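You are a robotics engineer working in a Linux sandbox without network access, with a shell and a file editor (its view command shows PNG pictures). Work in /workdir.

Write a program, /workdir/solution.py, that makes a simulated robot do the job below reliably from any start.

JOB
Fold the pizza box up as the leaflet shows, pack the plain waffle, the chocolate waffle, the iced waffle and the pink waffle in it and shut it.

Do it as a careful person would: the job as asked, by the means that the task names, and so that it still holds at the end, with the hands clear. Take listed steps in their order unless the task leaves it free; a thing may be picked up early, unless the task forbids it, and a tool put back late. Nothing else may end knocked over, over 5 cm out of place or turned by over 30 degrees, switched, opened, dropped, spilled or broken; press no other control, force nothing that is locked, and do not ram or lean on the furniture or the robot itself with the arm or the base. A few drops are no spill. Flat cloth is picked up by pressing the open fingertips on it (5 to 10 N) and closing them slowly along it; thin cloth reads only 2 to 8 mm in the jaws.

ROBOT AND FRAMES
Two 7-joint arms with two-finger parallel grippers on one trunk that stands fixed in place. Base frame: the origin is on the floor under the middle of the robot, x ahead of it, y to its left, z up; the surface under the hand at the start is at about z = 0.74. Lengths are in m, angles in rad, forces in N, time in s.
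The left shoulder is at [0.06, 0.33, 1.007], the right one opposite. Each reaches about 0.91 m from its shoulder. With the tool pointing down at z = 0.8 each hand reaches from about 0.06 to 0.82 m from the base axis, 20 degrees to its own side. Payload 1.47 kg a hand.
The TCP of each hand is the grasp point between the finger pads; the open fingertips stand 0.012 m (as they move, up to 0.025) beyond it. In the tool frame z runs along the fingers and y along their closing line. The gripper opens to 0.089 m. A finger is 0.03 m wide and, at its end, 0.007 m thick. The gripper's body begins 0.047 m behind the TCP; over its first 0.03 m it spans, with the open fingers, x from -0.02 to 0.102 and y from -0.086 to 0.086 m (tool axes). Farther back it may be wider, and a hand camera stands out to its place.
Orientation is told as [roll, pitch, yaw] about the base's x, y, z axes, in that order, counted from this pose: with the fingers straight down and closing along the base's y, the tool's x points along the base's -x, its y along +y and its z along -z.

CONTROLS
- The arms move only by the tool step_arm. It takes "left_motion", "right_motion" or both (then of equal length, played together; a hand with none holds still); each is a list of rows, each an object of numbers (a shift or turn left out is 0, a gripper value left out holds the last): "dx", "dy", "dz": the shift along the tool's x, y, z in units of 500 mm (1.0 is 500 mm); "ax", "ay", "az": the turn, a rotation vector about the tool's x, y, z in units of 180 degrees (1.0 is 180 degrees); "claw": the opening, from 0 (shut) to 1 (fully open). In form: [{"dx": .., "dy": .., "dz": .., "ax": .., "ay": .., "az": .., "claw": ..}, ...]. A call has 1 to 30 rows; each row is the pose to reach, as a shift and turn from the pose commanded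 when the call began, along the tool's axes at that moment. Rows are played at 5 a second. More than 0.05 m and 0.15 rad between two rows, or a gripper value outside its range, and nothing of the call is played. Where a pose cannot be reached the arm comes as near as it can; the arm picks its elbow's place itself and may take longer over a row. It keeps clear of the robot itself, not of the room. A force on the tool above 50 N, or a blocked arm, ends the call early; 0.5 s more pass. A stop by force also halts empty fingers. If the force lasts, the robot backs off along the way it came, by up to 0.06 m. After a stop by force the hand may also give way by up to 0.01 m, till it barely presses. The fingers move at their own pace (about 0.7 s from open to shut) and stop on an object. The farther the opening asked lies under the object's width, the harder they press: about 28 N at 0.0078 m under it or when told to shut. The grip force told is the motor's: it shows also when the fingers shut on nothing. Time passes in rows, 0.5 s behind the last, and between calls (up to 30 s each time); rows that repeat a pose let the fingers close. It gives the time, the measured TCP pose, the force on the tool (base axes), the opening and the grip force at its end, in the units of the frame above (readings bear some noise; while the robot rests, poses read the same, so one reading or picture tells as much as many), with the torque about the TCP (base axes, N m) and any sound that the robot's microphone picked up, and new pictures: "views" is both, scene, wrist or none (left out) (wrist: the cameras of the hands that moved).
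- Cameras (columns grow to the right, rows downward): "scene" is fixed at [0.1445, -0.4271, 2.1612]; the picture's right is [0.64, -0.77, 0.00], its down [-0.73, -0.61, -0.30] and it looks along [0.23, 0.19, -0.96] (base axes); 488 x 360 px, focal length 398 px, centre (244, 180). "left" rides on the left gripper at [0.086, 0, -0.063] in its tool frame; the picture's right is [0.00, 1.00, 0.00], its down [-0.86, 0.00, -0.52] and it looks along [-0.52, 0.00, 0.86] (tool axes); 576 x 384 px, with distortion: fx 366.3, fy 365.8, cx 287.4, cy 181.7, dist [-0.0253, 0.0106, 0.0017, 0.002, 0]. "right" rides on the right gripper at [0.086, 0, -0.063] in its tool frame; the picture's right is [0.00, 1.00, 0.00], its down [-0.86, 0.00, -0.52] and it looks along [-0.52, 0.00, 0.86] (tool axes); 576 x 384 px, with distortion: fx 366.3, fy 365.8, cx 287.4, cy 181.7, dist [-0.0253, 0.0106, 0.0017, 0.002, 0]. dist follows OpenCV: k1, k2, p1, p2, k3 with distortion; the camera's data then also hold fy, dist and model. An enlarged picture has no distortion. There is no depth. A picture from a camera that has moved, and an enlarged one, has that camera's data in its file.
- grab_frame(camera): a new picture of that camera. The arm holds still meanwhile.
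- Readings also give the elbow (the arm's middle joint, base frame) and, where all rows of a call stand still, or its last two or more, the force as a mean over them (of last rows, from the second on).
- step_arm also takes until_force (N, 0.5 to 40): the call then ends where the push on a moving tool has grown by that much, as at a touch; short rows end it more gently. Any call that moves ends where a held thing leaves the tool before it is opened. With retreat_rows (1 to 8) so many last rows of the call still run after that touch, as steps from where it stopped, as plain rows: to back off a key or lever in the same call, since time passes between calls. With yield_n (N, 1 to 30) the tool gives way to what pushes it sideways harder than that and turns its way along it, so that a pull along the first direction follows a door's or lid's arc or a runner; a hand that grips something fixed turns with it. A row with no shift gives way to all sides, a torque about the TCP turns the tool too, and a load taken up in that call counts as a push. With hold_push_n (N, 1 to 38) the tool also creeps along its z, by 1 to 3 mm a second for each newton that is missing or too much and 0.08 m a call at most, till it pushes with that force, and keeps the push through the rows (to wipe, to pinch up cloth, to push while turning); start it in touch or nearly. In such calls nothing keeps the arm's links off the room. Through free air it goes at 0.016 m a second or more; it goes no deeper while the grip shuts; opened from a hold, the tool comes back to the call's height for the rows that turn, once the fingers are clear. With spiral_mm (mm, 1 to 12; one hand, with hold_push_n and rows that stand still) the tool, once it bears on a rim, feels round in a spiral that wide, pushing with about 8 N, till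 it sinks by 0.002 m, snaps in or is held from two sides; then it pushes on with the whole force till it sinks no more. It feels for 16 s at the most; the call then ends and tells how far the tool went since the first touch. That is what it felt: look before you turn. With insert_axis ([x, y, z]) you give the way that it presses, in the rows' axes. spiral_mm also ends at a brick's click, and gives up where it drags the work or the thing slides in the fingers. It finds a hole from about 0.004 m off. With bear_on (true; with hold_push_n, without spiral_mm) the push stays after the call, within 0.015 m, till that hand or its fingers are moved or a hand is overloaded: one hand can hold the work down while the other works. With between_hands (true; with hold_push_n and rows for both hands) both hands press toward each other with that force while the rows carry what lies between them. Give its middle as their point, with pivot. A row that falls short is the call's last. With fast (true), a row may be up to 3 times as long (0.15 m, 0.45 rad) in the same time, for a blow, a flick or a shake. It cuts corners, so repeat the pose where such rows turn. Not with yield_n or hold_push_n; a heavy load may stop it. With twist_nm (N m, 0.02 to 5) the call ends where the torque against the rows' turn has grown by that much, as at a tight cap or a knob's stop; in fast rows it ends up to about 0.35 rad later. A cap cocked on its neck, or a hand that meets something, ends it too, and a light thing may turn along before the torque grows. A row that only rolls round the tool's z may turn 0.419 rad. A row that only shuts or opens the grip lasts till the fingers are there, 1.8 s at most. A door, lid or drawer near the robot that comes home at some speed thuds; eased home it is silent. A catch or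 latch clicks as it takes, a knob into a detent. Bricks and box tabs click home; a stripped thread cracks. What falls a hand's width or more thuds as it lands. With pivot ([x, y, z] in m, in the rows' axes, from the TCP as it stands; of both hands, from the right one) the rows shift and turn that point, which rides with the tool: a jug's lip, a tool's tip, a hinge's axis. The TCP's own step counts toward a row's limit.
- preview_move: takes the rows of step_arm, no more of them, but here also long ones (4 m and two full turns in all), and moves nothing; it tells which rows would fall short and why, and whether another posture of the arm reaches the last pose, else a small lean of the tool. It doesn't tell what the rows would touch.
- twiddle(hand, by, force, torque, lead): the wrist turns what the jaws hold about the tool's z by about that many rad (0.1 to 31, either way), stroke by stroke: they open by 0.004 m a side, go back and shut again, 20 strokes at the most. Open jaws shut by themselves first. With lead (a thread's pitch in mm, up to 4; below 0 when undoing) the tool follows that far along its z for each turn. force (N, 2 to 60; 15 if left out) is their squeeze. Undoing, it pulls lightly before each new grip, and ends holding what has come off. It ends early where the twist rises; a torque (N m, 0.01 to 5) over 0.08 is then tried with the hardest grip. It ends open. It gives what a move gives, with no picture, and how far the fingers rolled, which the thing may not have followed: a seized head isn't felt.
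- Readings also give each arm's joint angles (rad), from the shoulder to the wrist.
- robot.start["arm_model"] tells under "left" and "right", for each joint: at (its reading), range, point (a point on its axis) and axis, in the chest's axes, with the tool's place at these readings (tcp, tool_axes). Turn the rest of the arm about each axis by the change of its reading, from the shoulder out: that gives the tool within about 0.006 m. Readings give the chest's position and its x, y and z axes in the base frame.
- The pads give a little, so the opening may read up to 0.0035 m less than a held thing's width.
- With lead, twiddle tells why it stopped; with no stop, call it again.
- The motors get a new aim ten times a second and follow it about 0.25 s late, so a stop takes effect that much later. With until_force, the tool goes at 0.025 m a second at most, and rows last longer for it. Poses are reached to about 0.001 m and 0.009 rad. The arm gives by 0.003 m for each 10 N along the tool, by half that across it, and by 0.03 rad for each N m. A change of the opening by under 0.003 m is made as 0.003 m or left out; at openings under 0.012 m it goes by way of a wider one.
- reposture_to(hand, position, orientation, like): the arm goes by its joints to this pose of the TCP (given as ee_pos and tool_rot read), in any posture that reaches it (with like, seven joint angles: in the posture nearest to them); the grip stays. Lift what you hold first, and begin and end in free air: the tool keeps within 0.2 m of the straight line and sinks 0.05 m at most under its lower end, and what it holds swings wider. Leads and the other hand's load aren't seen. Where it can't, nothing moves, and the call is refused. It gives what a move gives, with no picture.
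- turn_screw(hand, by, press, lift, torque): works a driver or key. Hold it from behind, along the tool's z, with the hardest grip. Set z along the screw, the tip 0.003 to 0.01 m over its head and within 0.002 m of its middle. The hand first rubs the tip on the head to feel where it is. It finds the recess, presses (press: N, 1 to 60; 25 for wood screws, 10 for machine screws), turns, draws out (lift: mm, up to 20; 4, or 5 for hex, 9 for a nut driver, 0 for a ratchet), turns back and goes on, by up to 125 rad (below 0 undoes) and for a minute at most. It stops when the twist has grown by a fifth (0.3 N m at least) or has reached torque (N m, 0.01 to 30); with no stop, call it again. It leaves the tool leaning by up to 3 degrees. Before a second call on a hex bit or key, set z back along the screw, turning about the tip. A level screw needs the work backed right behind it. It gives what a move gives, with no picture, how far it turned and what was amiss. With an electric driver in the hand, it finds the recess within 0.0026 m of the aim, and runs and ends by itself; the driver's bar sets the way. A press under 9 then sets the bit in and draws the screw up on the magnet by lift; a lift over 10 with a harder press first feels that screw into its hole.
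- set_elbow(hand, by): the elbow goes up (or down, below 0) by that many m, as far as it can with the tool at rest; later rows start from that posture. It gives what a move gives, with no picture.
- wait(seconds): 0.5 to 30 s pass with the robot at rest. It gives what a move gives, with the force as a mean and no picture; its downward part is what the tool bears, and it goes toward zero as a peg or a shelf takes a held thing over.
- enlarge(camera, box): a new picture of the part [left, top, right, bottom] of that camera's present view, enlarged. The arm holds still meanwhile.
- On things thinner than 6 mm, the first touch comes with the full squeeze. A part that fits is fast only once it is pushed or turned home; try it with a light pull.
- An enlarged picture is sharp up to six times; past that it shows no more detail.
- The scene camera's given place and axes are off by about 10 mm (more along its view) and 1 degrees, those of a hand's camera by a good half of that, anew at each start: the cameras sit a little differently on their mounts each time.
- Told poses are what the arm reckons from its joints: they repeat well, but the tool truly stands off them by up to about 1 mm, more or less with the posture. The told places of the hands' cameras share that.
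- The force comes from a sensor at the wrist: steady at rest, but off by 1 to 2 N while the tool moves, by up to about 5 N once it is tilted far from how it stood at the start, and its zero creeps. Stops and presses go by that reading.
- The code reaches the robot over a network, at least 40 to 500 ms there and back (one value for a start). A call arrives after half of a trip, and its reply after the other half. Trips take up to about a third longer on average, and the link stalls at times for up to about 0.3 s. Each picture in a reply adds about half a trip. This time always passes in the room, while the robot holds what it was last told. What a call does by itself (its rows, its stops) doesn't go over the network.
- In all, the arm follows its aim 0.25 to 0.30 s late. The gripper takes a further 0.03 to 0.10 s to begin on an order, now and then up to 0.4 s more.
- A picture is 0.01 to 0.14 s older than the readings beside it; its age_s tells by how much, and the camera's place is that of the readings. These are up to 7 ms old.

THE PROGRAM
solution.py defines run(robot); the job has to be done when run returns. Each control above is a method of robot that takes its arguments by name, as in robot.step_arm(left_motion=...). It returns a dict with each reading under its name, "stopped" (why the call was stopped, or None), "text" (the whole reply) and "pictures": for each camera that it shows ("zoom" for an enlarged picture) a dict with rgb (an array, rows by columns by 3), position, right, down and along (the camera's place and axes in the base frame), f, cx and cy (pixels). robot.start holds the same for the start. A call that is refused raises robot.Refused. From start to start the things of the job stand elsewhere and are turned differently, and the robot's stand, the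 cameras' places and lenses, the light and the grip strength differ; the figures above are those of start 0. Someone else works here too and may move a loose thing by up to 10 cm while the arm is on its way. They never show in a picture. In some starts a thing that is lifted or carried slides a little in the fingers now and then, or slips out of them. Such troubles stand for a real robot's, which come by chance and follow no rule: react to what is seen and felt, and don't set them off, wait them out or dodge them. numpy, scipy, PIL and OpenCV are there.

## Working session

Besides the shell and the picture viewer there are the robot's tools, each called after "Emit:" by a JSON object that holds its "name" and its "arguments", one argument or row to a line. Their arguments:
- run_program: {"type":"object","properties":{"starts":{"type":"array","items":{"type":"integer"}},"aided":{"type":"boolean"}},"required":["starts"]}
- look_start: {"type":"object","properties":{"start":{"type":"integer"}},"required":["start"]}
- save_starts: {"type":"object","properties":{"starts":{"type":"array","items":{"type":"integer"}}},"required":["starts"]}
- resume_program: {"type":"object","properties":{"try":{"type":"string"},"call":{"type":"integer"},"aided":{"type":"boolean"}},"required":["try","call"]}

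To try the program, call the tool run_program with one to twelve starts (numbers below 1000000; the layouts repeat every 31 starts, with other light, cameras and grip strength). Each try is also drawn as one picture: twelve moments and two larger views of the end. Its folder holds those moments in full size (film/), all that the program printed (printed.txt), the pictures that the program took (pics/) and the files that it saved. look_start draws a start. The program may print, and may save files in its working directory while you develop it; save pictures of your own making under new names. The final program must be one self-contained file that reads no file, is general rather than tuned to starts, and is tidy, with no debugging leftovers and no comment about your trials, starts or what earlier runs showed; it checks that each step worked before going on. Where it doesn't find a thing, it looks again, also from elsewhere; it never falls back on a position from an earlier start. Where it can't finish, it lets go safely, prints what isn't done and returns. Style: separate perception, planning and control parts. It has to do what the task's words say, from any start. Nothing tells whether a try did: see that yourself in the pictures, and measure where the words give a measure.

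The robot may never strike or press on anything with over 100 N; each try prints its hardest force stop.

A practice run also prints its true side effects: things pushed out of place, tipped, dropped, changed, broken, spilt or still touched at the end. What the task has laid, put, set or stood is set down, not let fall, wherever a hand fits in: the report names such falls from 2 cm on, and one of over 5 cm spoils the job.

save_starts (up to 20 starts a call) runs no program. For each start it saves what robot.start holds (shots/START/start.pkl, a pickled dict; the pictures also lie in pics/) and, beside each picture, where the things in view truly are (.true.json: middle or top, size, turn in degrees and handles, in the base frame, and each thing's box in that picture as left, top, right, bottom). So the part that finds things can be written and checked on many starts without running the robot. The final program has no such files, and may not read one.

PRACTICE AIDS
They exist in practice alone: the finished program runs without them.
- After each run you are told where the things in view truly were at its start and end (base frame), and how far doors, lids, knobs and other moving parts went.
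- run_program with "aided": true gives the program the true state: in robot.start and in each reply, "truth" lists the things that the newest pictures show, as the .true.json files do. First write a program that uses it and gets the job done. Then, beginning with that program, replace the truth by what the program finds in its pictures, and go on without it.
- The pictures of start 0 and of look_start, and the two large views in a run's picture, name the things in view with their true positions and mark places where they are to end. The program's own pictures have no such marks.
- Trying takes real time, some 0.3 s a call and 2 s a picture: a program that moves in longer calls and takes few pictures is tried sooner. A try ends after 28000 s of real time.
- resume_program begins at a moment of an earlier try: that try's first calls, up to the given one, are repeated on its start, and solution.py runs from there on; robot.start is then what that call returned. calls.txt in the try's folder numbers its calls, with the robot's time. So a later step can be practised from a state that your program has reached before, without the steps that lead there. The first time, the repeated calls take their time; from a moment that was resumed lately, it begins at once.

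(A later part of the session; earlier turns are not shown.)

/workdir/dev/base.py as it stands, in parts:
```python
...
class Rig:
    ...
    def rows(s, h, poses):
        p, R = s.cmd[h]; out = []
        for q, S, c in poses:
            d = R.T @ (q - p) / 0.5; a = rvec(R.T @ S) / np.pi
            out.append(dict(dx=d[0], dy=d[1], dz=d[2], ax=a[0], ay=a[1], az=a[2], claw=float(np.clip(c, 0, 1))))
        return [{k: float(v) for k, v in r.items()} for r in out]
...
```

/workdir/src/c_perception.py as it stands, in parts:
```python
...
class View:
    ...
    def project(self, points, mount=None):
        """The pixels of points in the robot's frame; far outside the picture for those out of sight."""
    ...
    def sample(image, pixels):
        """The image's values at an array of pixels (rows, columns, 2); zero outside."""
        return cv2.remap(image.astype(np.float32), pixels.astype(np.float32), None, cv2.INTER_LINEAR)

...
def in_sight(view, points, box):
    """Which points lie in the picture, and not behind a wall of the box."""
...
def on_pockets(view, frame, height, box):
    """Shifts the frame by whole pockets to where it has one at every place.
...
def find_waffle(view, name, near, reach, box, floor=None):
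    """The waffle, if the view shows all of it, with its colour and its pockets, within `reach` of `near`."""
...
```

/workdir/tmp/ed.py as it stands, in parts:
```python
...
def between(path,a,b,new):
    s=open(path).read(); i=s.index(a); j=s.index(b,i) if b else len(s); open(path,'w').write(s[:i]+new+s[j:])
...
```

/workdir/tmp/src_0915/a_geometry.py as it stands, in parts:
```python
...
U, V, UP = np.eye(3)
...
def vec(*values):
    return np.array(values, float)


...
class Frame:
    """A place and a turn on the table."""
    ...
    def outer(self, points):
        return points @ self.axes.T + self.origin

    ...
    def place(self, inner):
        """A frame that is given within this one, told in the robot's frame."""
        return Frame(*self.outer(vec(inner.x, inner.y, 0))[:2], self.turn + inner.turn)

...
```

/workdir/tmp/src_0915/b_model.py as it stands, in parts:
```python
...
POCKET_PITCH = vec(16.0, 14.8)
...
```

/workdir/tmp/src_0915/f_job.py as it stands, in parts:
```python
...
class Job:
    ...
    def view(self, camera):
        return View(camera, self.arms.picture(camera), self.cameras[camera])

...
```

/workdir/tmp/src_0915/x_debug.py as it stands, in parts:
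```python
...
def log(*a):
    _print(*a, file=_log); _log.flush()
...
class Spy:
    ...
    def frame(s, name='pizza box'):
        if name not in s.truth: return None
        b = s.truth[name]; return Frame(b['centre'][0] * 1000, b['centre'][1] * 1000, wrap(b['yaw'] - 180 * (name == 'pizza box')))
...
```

```bash
cd /workdir; cat > tmp/e12.py <<'E'
exec(open('tmp/ed.py').read())
between(C,'def on_pockets(','def find_waffle(','''def on_pockets(view, frame, height, box):
    """Shifts the frame by whole pockets to where it has one at every place, and no gap for a row.

    Also gives how clearly those show, the share of them that is in sight, and the colour of the middle rows.
    """
    def means(values):
        return values.reshape(5, 8, 9, 8, -1).mean(axis=(1, 3))

    def fit(window):
        weakest_row, weakest_column = crosswise[window].mean(axis=0).min(), clearness[window].mean(axis=1).min()
        return clearness[window].mean() + weakest_row + 0.25 * weakest_column

    phases = np.moveaxis(np.mgrid[-20:20, -36:36] + 0.5, 0, 2) / 8
    points = frame.outer(phases * POCKET_PITCH @ np.eye(2, 3) + UP * height)
    colours = view.sample(cv2.GaussianBlur(view.rgb, (0, 0), 0.8), view.project(points))
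    depths = means(-np.log(colours.mean(axis=2, keepdims=True) + 8) * np.cos(2 * np.pi * phases))
    shown = means(in_sight(view, points, box))
    ribs = np.where(shown > 0.7, np.clip(depths / 0.06, 0, 1), 0.6)
    crosswise, clearness = ribs[..., 0], ribs.min(axis=2)
    best = max((np.s_[u:u + 3, v:v + 5] for u in range(3) for v in range(5)), key=fit)
    shift = vec(best[0].start - 1, best[1].start - 2) * POCKET_PITCH
    colour = means(colours)[best][:, 1:4].mean(axis=(0, 1))
    return frame.place(Frame(*shift, 0)), clearness[best].mean(), shown[best].mean(), colour


''')
E
python3 tmp/e12.py; cat tmp/ed.py; grep -n "def find_waffle" -B6 src/c_perception.py; ./b.sh; (python3 tmp/w15.py > tmp/w15.out 2>&1 &); cat src/e_control.py
```

```text
def edit(path,*pairs):
    s=open(path).read()
    for a,b in pairs:
        assert s.count(a)==1,(path,s.count(a),a[:60]); s=s.replace(a,b)
    open(path,'w').write(s)
def between(path,a,b,new):
    s=open(path).read(); i=s.index(a); j=s.index(b,i) if b else len(s); open(path,'w').write(s[:i]+new+s[j:])
C,D,E,F,X=('/workdir/src/'+n+'.py' for n in ('c_perception','d_planning','e_control','f_job','x_debug'))
324-    best = max((np.s_[u:u + 3, v:v + 5] for u in range(3) for v in range(5)), key=fit)
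325-    shift = vec(best[0].start - 1, best[1].start - 2) * POCKET_PITCH
326-    colour = means(colours)[best][:, 1:4].mean(axis=(0, 1))
327-    return frame.place(Frame(*shift, 0)), clearness[best].mean(), shown[best].mean(), colour
328-
329-
330:def find_waffle(view, name, near, reach, box, floor=None):
# ========================================================================= control

class Chain:
    """One arm's kinematics (m, rad), for working out how far it gives under a load."""
    JOINT_GIVE = vec(1.0, 0.86, 1.09, 1.29, 1.7, 1.2, 1.2) * 1e-3
    GREATEST_GIVE = 32.5

    def __init__(self, start, hand):
        model = start["arm_model"][hand]
        chest, origin = np.array(start["chest axes"]).T, np.array(start["chest position"])
        self.zero = np.array(model["at"])
        self.lowest, self.highest = np.array(model["range"]).T
        self.points = np.array(model["point"]) @ chest.T + origin
        self.joint_axes = np.array([unit(axis) for axis in model["axis"]]) @ chest.T
        self.tcp = chest @ model["tcp"] + origin
        self.axes = Rotation.from_matrix(chest @ np.array(model["tool_axes"]).T).as_matrix()

    def forward(self, joints):
        """The tool's place and axes, and the Jacobian."""
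        turns = Rotation.from_rotvec(self.joint_axes * (joints - self.zero)[:, None]).as_matrix()
        turn, shift = np.eye(3), ZERO
        points, axes = np.empty((7, 3)), np.empty((7, 3))
        for i in range(7):
            points[i], axes[i] = turn @ self.points[i] + shift, turn @ self.joint_axes[i]
            turn = turn @ turns[i]
            shift = points[i] - turn @ self.points[i]
        tcp = turn @ self.tcp + shift
        return tcp, turn @ self.axes, np.vstack([np.cross(axes, tcp - points).T, axes.T])

    def inverse(self, way, joints, rounds):
        """Joint angles near `joints` that reach the way, and the error that is left."""
        weights = vec(1, 1, 1, 0.3, 0.3, 0.3)
        for _ in range(rounds):
            tcp, axes, jacobian = self.forward(joints)
            error = weights * np.r_[way.tcp / 1000 - tcp, np.radians(turn_of(way.axes @ axes.T))]
            jacobian = jacobian * weights[:, None]
            change = jacobian.T @ np.linalg.solve(jacobian @ jacobian.T + 1e-4 * np.eye(6), error)
            size = np.abs(change).max()
            joints = np.clip(joints + change * min(1, 0.3 / (size + 1e-9)), self.lowest + 0.02, self.highest - 0.02)
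            if size < 1e-4:
                break
        return joints, np.linalg.norm(error)

    def easy_posture(self, way):
        """A posture for the way with the elbow up and the wrist far from its stops."""
        seeds = [vec(first, 0.2, third, 1.4, 0, 1.2, last) for last in (-2, 0, 2) for first, third in ((0.5, 0), (0, 0.6))]
        found = [self.inverse(way, seed, 60) for seed in seeds]
        return min(found, key=lambda f: 1000 * f[1] + 0.3 * (abs(f[0][2]) + abs(f[0][4])) + 3 * max(0, abs(f[0][6]) - 2.5))[0]

    def aim(self, way, joints):
        """What to command so that the tool, bearing the way's force, ends up on the way.

        An aim that lies too far off would count as a blocked arm, so a stretched arm presses a little less.
        """
        if not way.force.any():
            return way.tcp, way.axes
        jacobian = self.forward(self.inverse(way, joints, 6)[0])[2]
        torque = np.cross(way.axes @ way.tip / 1000, way.force)
        give = jacobian @ (self.JOINT_GIVE * (jacobian.T @ np.r_[way.force, torque]))
        along = way.axes[:, 2]
        shift = 1000 * give[:3] + 0.2 * way.force + 0.1 * along * (along @ way.force)
        share = min(1.0, self.GREATEST_GIVE / np.linalg.norm(shift))
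        return way.tcp - share * shift, turn_by(-share * np.degrees(give[3:] + 0.029 * torque)) @ way.axes


class Arms:
    """Drives both hands along ways given in the robot's frame."""
    ROWS_A_CALL = 30
    TURN_A_ROW = 7.8
    TOOL_GIVE, PAD_GIVE = 0.2, 3.2
    HIGH = 270.0
    WINDING_JOINTS, WOUND_UP, NEAR_STOPS = [0, 2, 4], (1.7, 1.1, 1.7), (1.9, 2.6, 2.2)

    def __init__(self, robot):
        self.robot = robot
        self.reading = robot.start
        self.clicks = 0
        self.chain = {hand: Chain(robot.start, hand) for hand in HANDS}
        self.way = {hand: self.measured(hand) for hand in HANDS}
        self.sent = {hand: (way.tcp, way.axes) for hand, way in self.way.items()}

    def measured(self, hand):
        axes = Rotation.from_euler("xyz", self.reading[hand + "_tool_rot"]).as_matrix() @ FINGERS_DOWN
        gap = float(np.clip(self.reading[hand + "_opening"] * 1000, 0, FULL_GAP))
        return Way(np.array(self.reading[hand + "_ee_pos"]) * 1000, axes, gap=gap)

    def force(self, hand):
        return np.array(self.reading.get(hand + "_mean force", self.reading[hand + "_ft_force"]))

    def overshoot(self, hand, way):
        """How far the edge that the finger bears on lies beyond where the way has it; nothing if it isn't felt."""
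        direction = unit(way.force * (1, 1, 0))
        felt = self.force(hand) @ direction
        if felt < 0.4 * way.force @ direction:
            return ZERO
        beyond = (self.measured(hand).about(way.tip).point - way.point) @ direction + self.TOOL_GIVE * felt - self.PAD_GIVE
        return direction * np.clip(beyond, -5, 5)

    def squeeze(self, hand):
        return self.reading[hand + "_grasp_force"]

    def joints(self, hand):
        return np.array(self.reading[hand + "_joint angles"])

    def picture(self, camera):
        return self._listen(self.robot.grab_frame(camera=camera))["pictures"][camera]

    def jump(self, hand, way):
        """Goes by the joints, through free air, into an easy posture."""
        orientation = Rotation.from_matrix(way.axes @ FINGERS_DOWN).as_euler("xyz")
        self.reading = self._listen(self.robot.reposture_to(hand=hand, position=(way.tcp / 1000).tolist(), orientation=orientation.tolist(),
                                                            like=self.chain[hand].easy_posture(way).tolist()))
        if self.reading["stopped"]:
            self._resume_from_here(hand)
            raise Trouble(f"the {hand} arm was stopped on its way")
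        self.way[hand] = way.but(gap=self.way[hand].gap)
        self.sent[hand] = way.tcp, way.axes

    def move(self, ways, step=45.0, push=6.0, rest=0, until_force=None):
        """Leads each hand through its list of ways, in rows of at most `step` mm and `push` N.

        With `until_force` it ends at a touch, and tells whether there was one.
        """
        rows = {hand: [] for hand in ways}
        for i in range(max(map(len, ways.values()))):
            legs = {hand: (self.way[hand], route[min(i, len(route) - 1)]) for hand, route in ways.items()}
            count = max(self._row_count(here, goal, step, push) for here, goal in legs.values())
            for hand, (here, goal) in legs.items():
                for k in range(count):
                    way = here.toward(goal, (k + 1) / count)
                    rows[hand].append((*self.chain[hand].aim(way, self.joints(hand)), way.gap))
                self.way[hand] = goal
        rows = {hand: poses + poses[-1:] * rest for hand, poses in rows.items()}
        while any(rows.values()):
            rows = self._play(rows, until_force)
            if rows is None:
                return True
        return False

    def travel(self, goals, height):
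        """Takes hands through free air, at least `height` over the table."""
        try:
            self.move({hand: route(hand, self.way[hand], goal, height) for hand, goal in goals.items()})
        except Shortfall:
            self.move({hand: route(hand, self.way[hand], goal, 0) for hand, goal in goals.items()})
        for hand in goals:
            here, (tcp, axes) = self.measured(hand), self.sent[hand]
            if np.linalg.norm(here.tcp - tcp) > 2 or np.linalg.norm(turn_of(here.axes.T @ axes)) > 1:
                self._resume_from_here(hand)

    def unwind(self, hand):
        """Brings an arm with wound-up joints into an easy posture, high over the table; a low hand goes there only if it must."""
        way = self.way[hand]
        if np.any(np.abs(self.joints(hand)[self.WINDING_JOINTS]) > (self.WOUND_UP if way.tcp[2] > TABLE_Z + self.HIGH else self.NEAR_STOPS)):
            high = within_reach(hand, raised(way, self.HIGH))
            with suppress(Shortfall, self.robot.Refused):
                self.move({hand: [high]})
                self.jump(hand, high)
            self.move({hand: [way]})

    def press(self, hand, grip):
        """Comes down from hovering, feeling for anything in the way, and presses.

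        The result is the grip, corrected for where the card was met and for how far the arm really gives.
        """
        if self.move({hand: [grip.lifted(7)]}, 10, until_force=4):
            raise Trouble("something is in the way of the hand")
        idle, wanted = self.force(hand), grip.force[2]
        self.move({hand: [grip.lifted(2), grip.but(force=0.55 * grip.force)]}, 4, rest=2)
        if not wanted:
            return grip
        grip = grip.shifted(UP * np.clip(self.measured(hand).tcp[2] - grip.tcp[2], -3, 3))
        for share in (0.55, 1.0):
            felt = (self.force(hand) - idle)[2]
            if felt < 0.2 * wanted:
                raise Trouble("there is nothing under the hand")
            grip = grip.but(force=UP * np.clip(grip.force[2] * share * wanted / felt, 0.45 * wanted, 1.15 * wanted))
            self.move({hand: [grip]}, 4, rest=2)
        return grip

    def _listen(self, reply):
        self.clicks += sum(line.count("click") for line in reply["text"].splitlines() if line.startswith("heard"))
        return reply

    def _row_count(self, here, goal, step, push):
        return int(np.ceil(max(np.linalg.norm(goal.tcp - here.tcp) / step, np.linalg.norm(goal.point - here.about(goal.tip).point) / step,
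                               np.linalg.norm(turn_of(here.axes.T @ goal.axes)) / self.TURN_A_ROW,
                               np.linalg.norm(goal.force - here.force) / push, 0.5) - 1e-6))

    def _play(self, rows, until_force):
        """Plays one call's worth of rows; gives those that are left, or None after a wanted touch."""
        now = {hand: poses[:self.ROWS_A_CALL] for hand, poses in rows.items()}
        arguments = {hand + "_motion": [self._row(hand, *pose) for pose in poses] for hand, poses in now.items()}
        if until_force:
            arguments["until_force"] = until_force
        try:
            self.reading = self._listen(self.robot.step_arm(**arguments))
        except self.robot.Refused as refusal:
            for hand in rows:
                self.way[hand] = Way(*self.sent[hand], gap=self.way[hand].gap)
            raise Shortfall(f"a move was refused: {refusal}") from refusal
        text, stopped = self.reading["text"], self.reading["stopped"]
        shortfalls = np.array(re.findall(r"short by ([\d.]+) m and ([\d.]+) rad", text), float).reshape(-1, 2)
        if not stopped and np.all(shortfalls < (0.004, 0.03)):
            self.sent.update({hand: poses[-1][:2] for hand, poses in now.items()})
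            return {hand: poses[self.ROWS_A_CALL:] for hand, poses in rows.items()}
        if stopped and "left the tool" in text:
            return self._rest_of(rows)
        for hand in rows:
            self._resume_from_here(hand)
        if not stopped:
            raise Shortfall("a pose is out of reach")
        if not until_force:
            raise Trouble(f"a move was {stopped}")
        return None

    def _row(self, hand, tcp, axes, gap):
        start, start_axes = self.sent[hand]
        values = np.r_[start_axes.T @ (tcp - start) / 500, turn_of(start_axes.T @ axes) / 180, np.clip(gap / FULL_GAP, 0, 1)]
        return dict(zip(("dx", "dy", "dz", "ax", "ay", "az", "claw"), values.tolist()))

    def _rest_of(self, rows):
        """The rows that a call had not yet played when something slid off a finger."""
        reached = 1
        for hand, poses in rows.items():
            here = self.measured(hand)
            self.sent[hand] = here.tcp, here.axes
            misses = [np.linalg.norm(tcp - here.tcp) + 3 * np.linalg.norm(turn_of(axes.T @ here.axes))
                      for tcp, axes, _ in poses[:self.ROWS_A_CALL]]
            reached = max(reached, int(np.argmin(misses)))
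        return {hand: poses[reached:] for hand, poses in rows.items()}

    def _resume_from_here(self, hand):
        here = self.measured(hand)
        self.way[hand] = here.but(gap=self.way[hand].gap)
        self.sent[hand] = here.tcp, here.axes
```

```bash
cd /workdir; cat src/a_geometry.py; sed -n 1,330p src/d_planning.py
```

```text
"""Folds the pizza box as its leaflet shows, packs the four waffles in it and shuts it.

Lengths are in mm and angles in degrees, except where the robot itself is addressed.
The box's frame lies on the table under the middle of its base: v points to the front wall,
u across it (away from the robot). The parts: geometry, perception, planning, control, job.
"""
import itertools
import re
from collections import Counter
from contextlib import suppress
from dataclasses import dataclass, field, replace

import cv2
import numpy as np
from scipy import ndimage
from scipy.spatial.transform import Rotation

# ======================================================================== geometry

U, V, UP = np.eye(3)
ZERO = np.zeros(3)
TABLE_Z = 740.0
HANDS = ("left", "right")
OTHER = {"left": "right", "right": "left"}
SIDE = {"left": 1, "right": -1}
FULL_GAP = 88.8
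FINGERS_DOWN = np.diag([-1.0, 1.0, -1.0])


class Trouble(Exception):
    """A step did not go as it should."""


class Shortfall(Trouble):
    """An arm could not reach its aim, though nothing stopped it."""


def vec(*values):
    return np.array(values, float)


def unit(vector):
    return np.asarray(vector, float) / np.linalg.norm(vector)


def heading(angle):
    """The plane unit vector at that angle."""
    return vec(np.cos(np.radians(angle)), np.sin(np.radians(angle)))


def angle_of(vector):
    return np.degrees(np.arctan2(vector[1], vector[0]))


def wrap(angle, period=360.0):
    return (angle + period / 2) % period - period / 2


def turn_by(rotation_vector):
    return Rotation.from_rotvec(rotation_vector, degrees=True).as_matrix()


def turn_of(matrix):
    return Rotation.from_matrix(matrix).as_rotvec(degrees=True)


def tool_axes(along, camera_side):
    """Axes of a tool whose fingers point `along` and whose camera stands out to `camera_side`."""
    z = unit(along)
    x = unit(camera_side - z * (camera_side @ z))
    return np.column_stack([x, np.cross(z, x), z])


def leaning(lean, toward, camera_side):
    """Axes of a downward tool whose body leans by `lean` to the level direction `toward`."""
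    return tool_axes(-UP - np.tan(np.radians(lean)) * toward, camera_side)


def fingertip(gap):
    """How far the fingertips stand beyond the tool's centre point at that opening."""
    return np.sqrt(55.0 ** 2 - (gap / 2 - 9.0) ** 2) - 29.3


@dataclass(frozen=True)
class Way:
    """A hand's aim: the tool's point `tip` (tool axes) is at `point` and bears `force` (N) there."""
    point: np.ndarray
    axes: np.ndarray
    tip: np.ndarray = field(default_factory=ZERO.copy)
    gap: float = 0.0
    force: np.ndarray = field(default_factory=ZERO.copy)

    @property
    def tcp(self):
        return self.point - self.axes @ self.tip

    def but(self, **changes):
        return replace(self, **changes)

    def shifted(self, shift):
        return self.but(point=self.point + shift)

    def lifted(self, height):
        return self.but(point=self.point + UP * height, force=ZERO)

    def about(self, tip):
        return self.but(point=self.point + self.axes @ (tip - self.tip), tip=tip)

    def toward(self, goal, share):
        here = self.about(goal.tip)
        return Way(here.point + (goal.point - here.point) * share,
                   here.axes @ turn_by(turn_of(here.axes.T @ goal.axes) * share), goal.tip,
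                   here.gap + (goal.gap - here.gap) * share, here.force + (goal.force - here.force) * share)


@dataclass(frozen=True)
class Frame:
    """A place and a turn on the table."""
    x: float
    y: float
    turn: float

    @property
    def origin(self):
        return vec(self.x, self.y, TABLE_Z)

    @property
    def axes(self):
        cos, sin = heading(self.turn)
        return np.array([[cos, -sin, 0], [sin, cos, 0], [0, 0, 1]])

    def outer(self, points):
        return points @ self.axes.T + self.origin

    def inner(self, points):
        return (points - self.origin) @ self.axes

    def carry(self, way):
        """The same way, told in the robot's frame."""
        return way.but(point=self.outer(way.point), axes=self.axes @ way.axes, force=self.axes @ way.force)

    def place(self, inner):
        """A frame that is given within this one, told in the robot's frame."""
        return Frame(*self.outer(vec(inner.x, inner.y, 0))[:2], self.turn + inner.turn)

    def within(self, outer):
        """This frame, told within another."""
        return Frame(*outer.inner(self.origin)[:2], self.turn - outer.turn)

    def toward(self, goal, share):
        return Frame(self.x + (goal.x - self.x) * share, self.y + (goal.y - self.y) * share,
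                     self.turn + wrap(goal.turn - self.turn) * share)

    def apart(self, other):
        """The distance and the angle between two frames."""
        return np.hypot(self.x - other.x, self.y - other.y), abs(wrap(self.turn - other.turn))


# ======================================================================== planning

SHOULDER = {"left": vec(60, 330, 1007), "right": vec(60, -330, 1007)}
EASY_SPAN = {"left": 445, "right": 275}
BRACING_REACH = 730.0
TIP, TIP_HALF_WIDTH, TIP_HALF_THICKNESS = 25.3, 15.5, 6.3
TIP_MIDDLE = vec(0, 0, TIP)
EYE = vec(86, 0, -63)
EYE_AXES = np.column_stack([V, unit([-0.856, 0, -0.517]), unit([-0.517, 0, 0.856])])


def hand_parts(gap):
    """The hand as boxes in tool axes: (lowest corner, highest corner)."""
    half, tip = gap / 2, fingertip(gap)
    parts = [((-14, -52 - 0.39 * gap, -70), (14, 52 + 0.39 * gap, tip - 60)),
             ((-38, -52, -160), (38, 52, -47)), ((-57, -16, -120), (-33, 16, -80)),
             ((76, -18, -97), (111, 18, -64)), ((38, -10, -125), (90, 10, -90)), ((-48, -48, -300), (48, 48, -160))]
    for thickness, start, end in ((6.3, 8, 0), (13, 46, 8), (36, 60, 46)):
        parts += [((-15.5, half, tip - start), (15.5, half + thickness, tip - end)),
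                  ((-15.5, -half - thickness, tip - start), (15.5, -half, tip - end))]
    return np.array(parts, float)


def hand_points(way, spacing):
    """Points all over the hand."""
    clouds = [np.stack(np.meshgrid(*[np.linspace(a, b, int(np.ceil((b - a) / spacing)) + 1) for a, b in zip(low, high)]), -1).reshape(-1, 3)
              for low, high in hand_parts(way.gap)]
    return np.concatenate(clouds) @ way.axes.T + way.tcp


def wrist_span(hand, tcp, along):
    """How far the wrist is from the shoulder."""
    flange = tcp - 247 * along - SHOULDER[hand]
    axial = (flange * along).sum(axis=-1)
    radial = np.sqrt(np.maximum((flange ** 2).sum(axis=-1) - axial ** 2, 0))
    return np.hypot(axial, radial - 76)


def spare_reach(hand, tcp, along, least=215.0):
    """By how much the wrist stays within the span that the arm can give it, and out of the other arm's way."""
    span = wrist_span(hand, tcp, along)
    across = np.linalg.norm((tcp - 247 * along - SHOULDER[OTHER[hand]])[..., :2], axis=-1)
    return np.minimum.reduce([640 - span, span - least, across - 310])


def viewing(eye, target, top, gap=0.0):
    """The way that has the hand's camera at `eye`, looking at `target` with `top` upward in the picture."""
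    along = unit(target - eye)
    down = unit(along * (top @ along) - top)
    return Way(eye, np.column_stack([np.cross(down, along), down, along]) @ EYE_AXES.T, EYE, gap)


def watching(hand, target, top, height=380.0, aside=ZERO, gap=0.0):
    """The hand's camera above `target`, or as nearly above it as the arm is at ease."""
    outward = unit((target - SHOULDER[hand]) * (1, 1, 0))
    ways = [viewing(target + aside + UP * height + outward * shift, target, top, gap) for shift in sorted(range(-480, 240, 30), key=abs)]
    return max(ways, key=lambda way: min(spare_reach(hand, way.tcp, way.axes[:, 2], EASY_SPAN[hand]), 25))


def resting(hand):
    return watching(hand, vec(500, SIDE[hand] * 440, TABLE_Z), U, 450)


def lean_and_roll(hand, way):
    """The tool's lean as a rotation vector in the upright tool's axes, and how far its camera is turned from pointing away from the shoulder."""
    across = np.cross(-UP, way.axes[:, 2])
    sine = np.linalg.norm(across)
    lean = across / max(sine, 1e-9) * np.degrees(np.arctan2(sine, -way.axes[2, 2]))
    upright = turn_by(-lean) @ way.axes
    return lean @ upright, wrap(angle_of(upright[:, 0]) - angle_of(way.tcp - SHOULDER[hand]))


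def raised(way, height):
    return way.about(ZERO).lifted(max(0.0, TABLE_Z + height - way.tcp[2]))


def within_reach(hand, way):
    """The way, drawn in toward the shoulder if the arm would be stretched."""
    excess = max(0.0, wrist_span(hand, way.tcp, way.axes[:, 2]) - 622)
    return way.shifted(-1.15 * excess * unit((way.tcp - SHOULDER[hand]) * (1, 1, 0)))


def route(hand, here, goal, height):
    """Up to `height` over the table, across and down, with the wrist rolling the way that its stops allow."""
    start, end = raised(here, height), raised(goal, height)
    (first_lean, first_roll), (last_lean, last_roll) = lean_and_roll(hand, start), lean_and_roll(hand, end)
    count = int(max(abs(last_roll - first_roll) / 40, np.linalg.norm(last_lean - first_lean) / 15, np.linalg.norm(end.point - start.point) / 130)) + 1
    ways = [start]
    for share in np.arange(1, count + 1) / count:
        way = start.toward(end, share)
        camera_side = vec(*heading(angle_of(way.point - SHOULDER[hand]) + first_roll + (last_roll - first_roll) * share), 0)
        ways.append(way.but(axes=tool_axes(-UP, camera_side) @ turn_by(first_lean + (last_lean - first_lean) * share)))
    return [within_reach(hand, way) for way in ways] + [goal]


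@dataclass(frozen=True)
class Stroke:
    """Ways for one or both hands, played in rows of `step` mm, with that share of the force in the pinning hand.

    At its end the finger may bear on a cut edge, and so tell where that is, or the jaws may have to hold the card.
    """
    ways: dict
    step: float
    pinning: float = 1.0
    feels_edge: bool = False
    feels_card: bool = False


@dataclass(frozen=True)
class Step:
    """One fold: `worker` plays the strokes while the other hand pins the box down with `grip`.

    A stretched arm can't brace hard, so a grip is best kept within `grip_reach` of its shoulder.
    A step that latches is done only when so many `clicks` have been heard; one that `settles` may be done though broken off.
    """
    name: str
    worker: str
    grip: Way
    strokes: list
    result: dict
    grip_reach: float = np.inf
    clicks: int = 0
    settles: bool = False


def pin(hand, u, v, press, lean):
    """The fingertip pressed into the card, with the hand leaning to its own side and so out of the way."""
    toward = V * SIDE[hand]
    if lean > 36:
        return Way(vec(u, v, 0), leaning(lean, toward, -toward), vec(-TIP_HALF_WIDTH, 0, TIP), force=UP * press)
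    return Way(vec(u, v, 0), leaning(lean, toward, U), vec(0, -SIDE[hand] * TIP_HALF_THICKNESS, TIP), force=UP * press)


class Hinged:
    """Ways for the narrow side of the right hand's shut fingers at a panel that is hinged on the table."""
    YIELD_MOMENT = 330.0

    def __init__(self, crease, outward, width, camera_side, dodge=0):
        self.crease, self.outward, self.width = vec(*crease, 0), outward, width
        self.axes = turn_by(U * dodge) @ leaning(1, outward, camera_side)
        self.tip = vec(-(outward @ camera_side) * TIP_HALF_WIDTH, TIP_HALF_THICKNESS * (dodge > 0), TIP)

    def way(self, out, height, outward_force=0.0, upward_force=0.0):
        return Way(self.crease + self.outward * out + UP * height, self.axes, self.tip,
                   force=self.outward * outward_force + UP * upward_force)

    def arc(self, angle, radius, aside, edgewise=0.0, bending=0.0):
        along, across = heading(angle), heading(angle - 90)
        return self.way(*(radius * along + aside * across + (0, CARD / 2)), *(edgewise * along + bending * across))

    def meet(self, press):
        """Down to the table beside the cut edge, and hard against that edge."""
        edge = self.width
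        return [self.way(edge + 6, 0), self.way(edge + 6, 0, 0, 3), self.way(edge, 0, 2, 3),
                self.way(edge, 0, press / 2, 3), self.way(edge, 0.3, press, 2)]

    def lift(self, press):
        """Takes the edge up by friction, far enough for the finger to get under it afterwards."""
        bending = self.YIELD_MOMENT / self.width
        return [self.arc(angle, self.width, 1.2, press, bending * min(angle / 18, 1)) for angle in (4, 10, 18, 27, 36, 45)]

    def leave(self):
        return self.way(self.width + 6, self.width * 0.71)

    def on_face(self, angle, load):
        radius = self.width * np.interp(angle, (90, 120), (0.68, 0.88))
        return self.arc(angle, radius, CARD / 2, 0, load * np.interp(angle, (135, 140, 146, 155), (200, 400, 800, 1100)) / radius)

    def sweep(self, top):
        """From under the edge over to `top`, well past where the crease is to come to rest."""
        ways = [self.way(self.width - 2, 3)]
        for angle in (30, 45, 60, 75):
            cos, sin = heading(angle)
            ways.append(self.way(self.width * cos + 1.5 * sin, self.width * (sin - 0.3), 0.8 * self.YIELD_MOMENT / self.width))
        return ways + [self.on_face(angle, 1) for angle in (90, 105, 120, 135, 140, 146, 155, top) if 90 <= angle <= top]

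    def retreat(self, top):
        return [self.on_face(angle, 0) for angle in (140, 120, 105, 90) if angle < top] + [self.way(self.width + 6, 30)]


def raise_panel(name, grip, lifted, swept, press, top, rest):
    def stroke(ways, step, **options):
        return Stroke({"right": ways}, step, **options)

    return Step(name, "right", grip, [
        stroke([lifted.way(lifted.width + 6, 70), lifted.way(lifted.width + 6, 5)], 30), stroke(lifted.meet(press), 4, feels_edge=True),
        stroke(lifted.lift(press), 3), stroke([lifted.leave()], 5), stroke([swept.way(swept.width + 6, 3)], 30),
        stroke(swept.sweep(top), 6), stroke(swept.retreat(top) + [swept.way(swept.width + 6, 70)], 14)], {name: rest},
        BRACING_REACH if lifted.outward[0] < 0 else np.inf)


SIGN = {"near": -1, "far": 1}


def side_step(which, lean):
    s = SIGN[which]
    step = raise_panel(which + " side", pin("left", 0, 50, 28, lean), Hinged((s * HALF_WIDTH, 24), s * U, WALL, U),
                       Hinged((s * HALF_WIDTH, -40), s * U, WALL, U, 8), 20, 166, 90)
    return replace(step, result={**step.result, which + " front ear": -41, which + " back ear": -41})


def wing_step(which, lean):
    s = SIGN[which]
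    return raise_panel(which + " wing", pin("left", min(s * 25, 0), -220, 27, lean), Hinged((s * LID_HALF_WIDTH, -250), s * U, WING, U),
                       Hinged((s * LID_HALF_WIDTH, -300), s * U, WING, U, 8), 21, 172, 98)


def flap_step(lean):
    flap = Hinged((0, FLAP_CREASE), -V, 39, -V)
    return raise_panel("flap", pin("left", 0, -220, 25, lean), flap, flap, 20, 76, 38)


def ear_step(which, end, lean):
    """Swings an ear in round its upright crease, and then sets the side that it hangs on upright again."""
    s, t = SIGN[which], 1 if end == "front" else -1
    worker = "left" if t > 0 else "right"
    grip = pin("right", 0, -70, 22, 28) if t > 0 else pin("left", 0, 15, 22, 26)
    axes = leaning(lean, unit([-1, t, 0]), U)
    finger = np.array([(x, y, z) for x in (-15.5, 15.5) for y, z in ((-8, 0), (8, 0), (-8, -30), (8, -30))]) @ axes.T

    def pushing(angle, clear=0):
        cos, sin = heading(angle)
        along, normal = vec(-s * sin, t * cos, 0), vec(s * cos, t * sin, 0)
        weights = np.exp(-(finger @ normal) / 4)
        contact = vec(s * 103, t * EAR_CREASE, 22) + 38 * along + (CARD / 2 + clear) * normal
        return Way(contact - weights @ finger / weights.sum() * (1, 1, 0), axes, TIP_MIDDLE)

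    def stroke(ways, step):
        return Stroke({worker: ways}, step)

    start = pushing(-45, 14)
    back = [pushing(angle) for angle in (141, 114, 87, 60)]
    strokes = [stroke([start.lifted(50), start], 30), stroke([pushing(angle) for angle in (*range(-45, 91, 15), 105, 126, 147, 168, 168)], 8),
               stroke(back + [back[-1].lifted(50)], 15)]
    if t > 0:
        nudge = Way(vec(s * (HALF_WIDTH - 3 + TIP_HALF_WIDTH), 70, 31), axes, TIP_MIDDLE)
        beside = nudge.shifted(s * U * 28)
        strokes += [stroke([beside.lifted(40), beside], 30), stroke([nudge, nudge], 6), stroke([beside, beside.lifted(40)], 30)]
    return Step(f"{which} {end} ear", worker, grip, strokes, {f"{which} {end} ear": 90})


def front_point(wall, top, inner, radius, aside):
    """(v, z) of a point on the inner wall, `radius` from its crease, for those three crease angles."""
    angle = wall + top + inner
    return vec(HALF_LENGTH, CARD / 2) + WALL * heading(wall) + WALL_TOP * heading(wall + top) + radius * heading(angle) + aside * heading(angle - 90)


def front_step():
    """Stands the front wall up, rolls its inner wall over the ears and presses the tabs into their slots."""
    grip = pin("right", 0, -70, 31, 36)

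    def finger(place, edge, force=(0, 0), lean=1):
        return Way(vec(0, *place), leaning(lean, V, -V), vec(edge * TIP_HALF_WIDTH, 0, TIP), force=vec(0, *force))

    def stroke(ways, step, **options):
        return Stroke({"left": ways}, step, **options)

    def lifting(angle):
        top = min(angle / 2, 14 - max(angle - 28, 0) * 0.15)
        return finger(front_point(0, top, angle - top, INNER_WALL, 1.2), 1, 18 * heading(angle) + 6.6 * min(angle / 30, 1) * heading(angle - 90))

    def under(wall, top, inner):
        place = front_point(wall, top, inner, INNER_WALL, 1.5) - 10 * heading(max(wall + top + inner, 72))
        return finger(place, 1, (2.5, -1.5), 20)

    def on(wall, top, inner, radius, press, lean, edge, direction):
        return finger(front_point(wall, top, inner, radius, 1.5), edge, press * heading(direction), lean)

    def on_top(height, press=0):
        return finger((101, height), 0, (0, press), 0)

    edge = INNER_CREASE + INNER_WALL
    return Step("front wall", "left", grip, [
        stroke([finger((edge + 6, 70), 1), finger((edge + 6, 5), 1)], 30),
        stroke([finger((edge + 6, 0), 1), finger((edge + 6, 0), 1, (0, 3)), finger((edge, 0), 1, (2, 3)),
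                finger((edge, 0), 1, (9, 3)), finger((edge, 0.3), 1, (18, 2))], 4, feels_edge=True),
        stroke([lifting(angle) for angle in (4, 10, 18, 28, 38, 48, 56, 63)], 3),
        stroke([finger((edge, 36), 1), finger((edge + 6, 20), 1, lean=8), finger((edge + 6, 7), 1, lean=8)], 8),
        stroke([finger((edge - 4, 7), 1, lean=8), under(4, 4, 26), under(8, 5, 31), under(18, 7, 36), under(30, 7, 38)], 5),
        stroke([on(48, 8, 38, 36, 2.5, 25, 1, 10), on(70, 8, 38, 36, 2.5, 25, 1, 20), on(91, 9, 38, 36, 3.5, 25, 1, 30)], 7),
        stroke([on(91, 14, 49, 5.5, 14, 25, -1, 64), on(91, 20, 44, 5.5, 22, 25, -1, 65)], 3),
        stroke([on(91, 35, 36, 5.5, 20, 25, -1, 72), on(91, 50, 34, 5.5, 16, 22, -1, 85),
                on(91, 70, 33, 6, 14, 18, -1, 90), on(91, 88, 33, 7, 13, 14, -1, 90)], 2),
        stroke([on(91, 95, 40, 13, 11, 8, -1, 100), on(91, 98, 50, 22, 9, 2, -1, 118), on(91, 98, 58, 32, 6, -3, -1, 135),
                finger((80, 5), -1, (-6, 1), -5)], 3),
        stroke([finger((v, 5.5), -1, (-press, -0.25 * press), -5)
                for v, press in ((82, 12), (84, 17), (88, 21), (93, 22), (97, 22))], 1.2, pinning=0.78),
        stroke([finger((95, 5.5), -1, lean=-5), finger((90, 15), -1, lean=0), finger((90, 60), -1, lean=0), on_top(60)], 10),
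        stroke([on_top(51.5), on_top(51.5, 20)], 3),
        stroke([on_top(52), on_top(75)], 10)], {"front wall": 90, "wall top": 90, "inner wall": 90}, clicks=2)


def lid_point(wall, lid, radius, aside):
    """A point on the lid's middle line, `radius` from its crease, for those two crease angles."""
    place = vec(-HALF_LENGTH, CARD / 2) + WALL * heading(180 - wall) + radius * heading(180 - wall - lid) + aside * heading(270 - wall - lid)
    return vec(0, *place)


def on_flap(wall, lid, gap=0.0, back=0.0, pull=0.0, lean=None):
    """The jaws round the flap, which serves as the lid's handle."""
    axes = leaning(-20 + 0.68 * (wall + lid) if lean is None else lean, V, U)
    return Way(lid_point(wall, lid, LID_LENGTH, 0), axes, vec(0, 0, 34 + back), gap, vec(0, *(-pull * heading(180 - wall - lid))))


def lid_step(lay_flat):
    """Creases the back wall by standing the lid up; then lays it flat for the wings, or leaves it leaning back."""
    grip = pin("left", 0, 15, 18, 26)

    def stroke(ways, step=15, **options):
        return Stroke({"right": ways}, step, **options)

    strokes = [stroke([on_flap(0, 0, 49, 80), on_flap(0, 0, 49, 40)], 30), stroke([on_flap(0, 0, 49), on_flap(0, 0), on_flap(0, 0), on_flap(0, 0)]),
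               stroke([on_flap(wall, lid, pull=2) for wall, lid in ((4, 3), (10, 7), (20, 8), (30, 7))]
                      + [on_flap(wall, 5, pull=1) for wall in (45, 60, 75, 92, 92)], feels_card=True)]
    if lay_flat:
        strokes.append(stroke([on_flap(wall, 0) for wall in (75, 60, 45, 30, 15)] + [on_flap(0, 0, lean=-5), on_flap(0, 0, lean=8)], 25))
        strokes.append(stroke([on_flap(0, 0, 44, lean=0), on_flap(0, 0, 49, lean=0), on_flap(0, 0, 49, 70, lean=0)]))
        return Step("back wall", "right", grip, strokes, {"flap": 47, "back wall": 4})
    strokes += [stroke([on_flap(wall, 0) for wall in (75, 60, 45, 35)], 25), stroke([on_flap(35, 0, 44), on_flap(35, 0, 49), on_flap(35, 0, 49, 60)])]
    return Step("lid", "right", grip, strokes, {"back wall": 28}, settles=True)


def shut_step(lid_rest, sideways):
    """The right hand pushes the lid over, against the left as a stop; the left then tucks the flap in."""
    def tilted(lean, camera_side):
        return turn_by(-V * sideways) @ leaning(lean, V, camera_side)

    def pusher(point, lean, force=ZERO):
        return Way(point, leaning(lean, V, U), vec(0, -TIP_HALF_THICKNESS, TIP), force=force)
```

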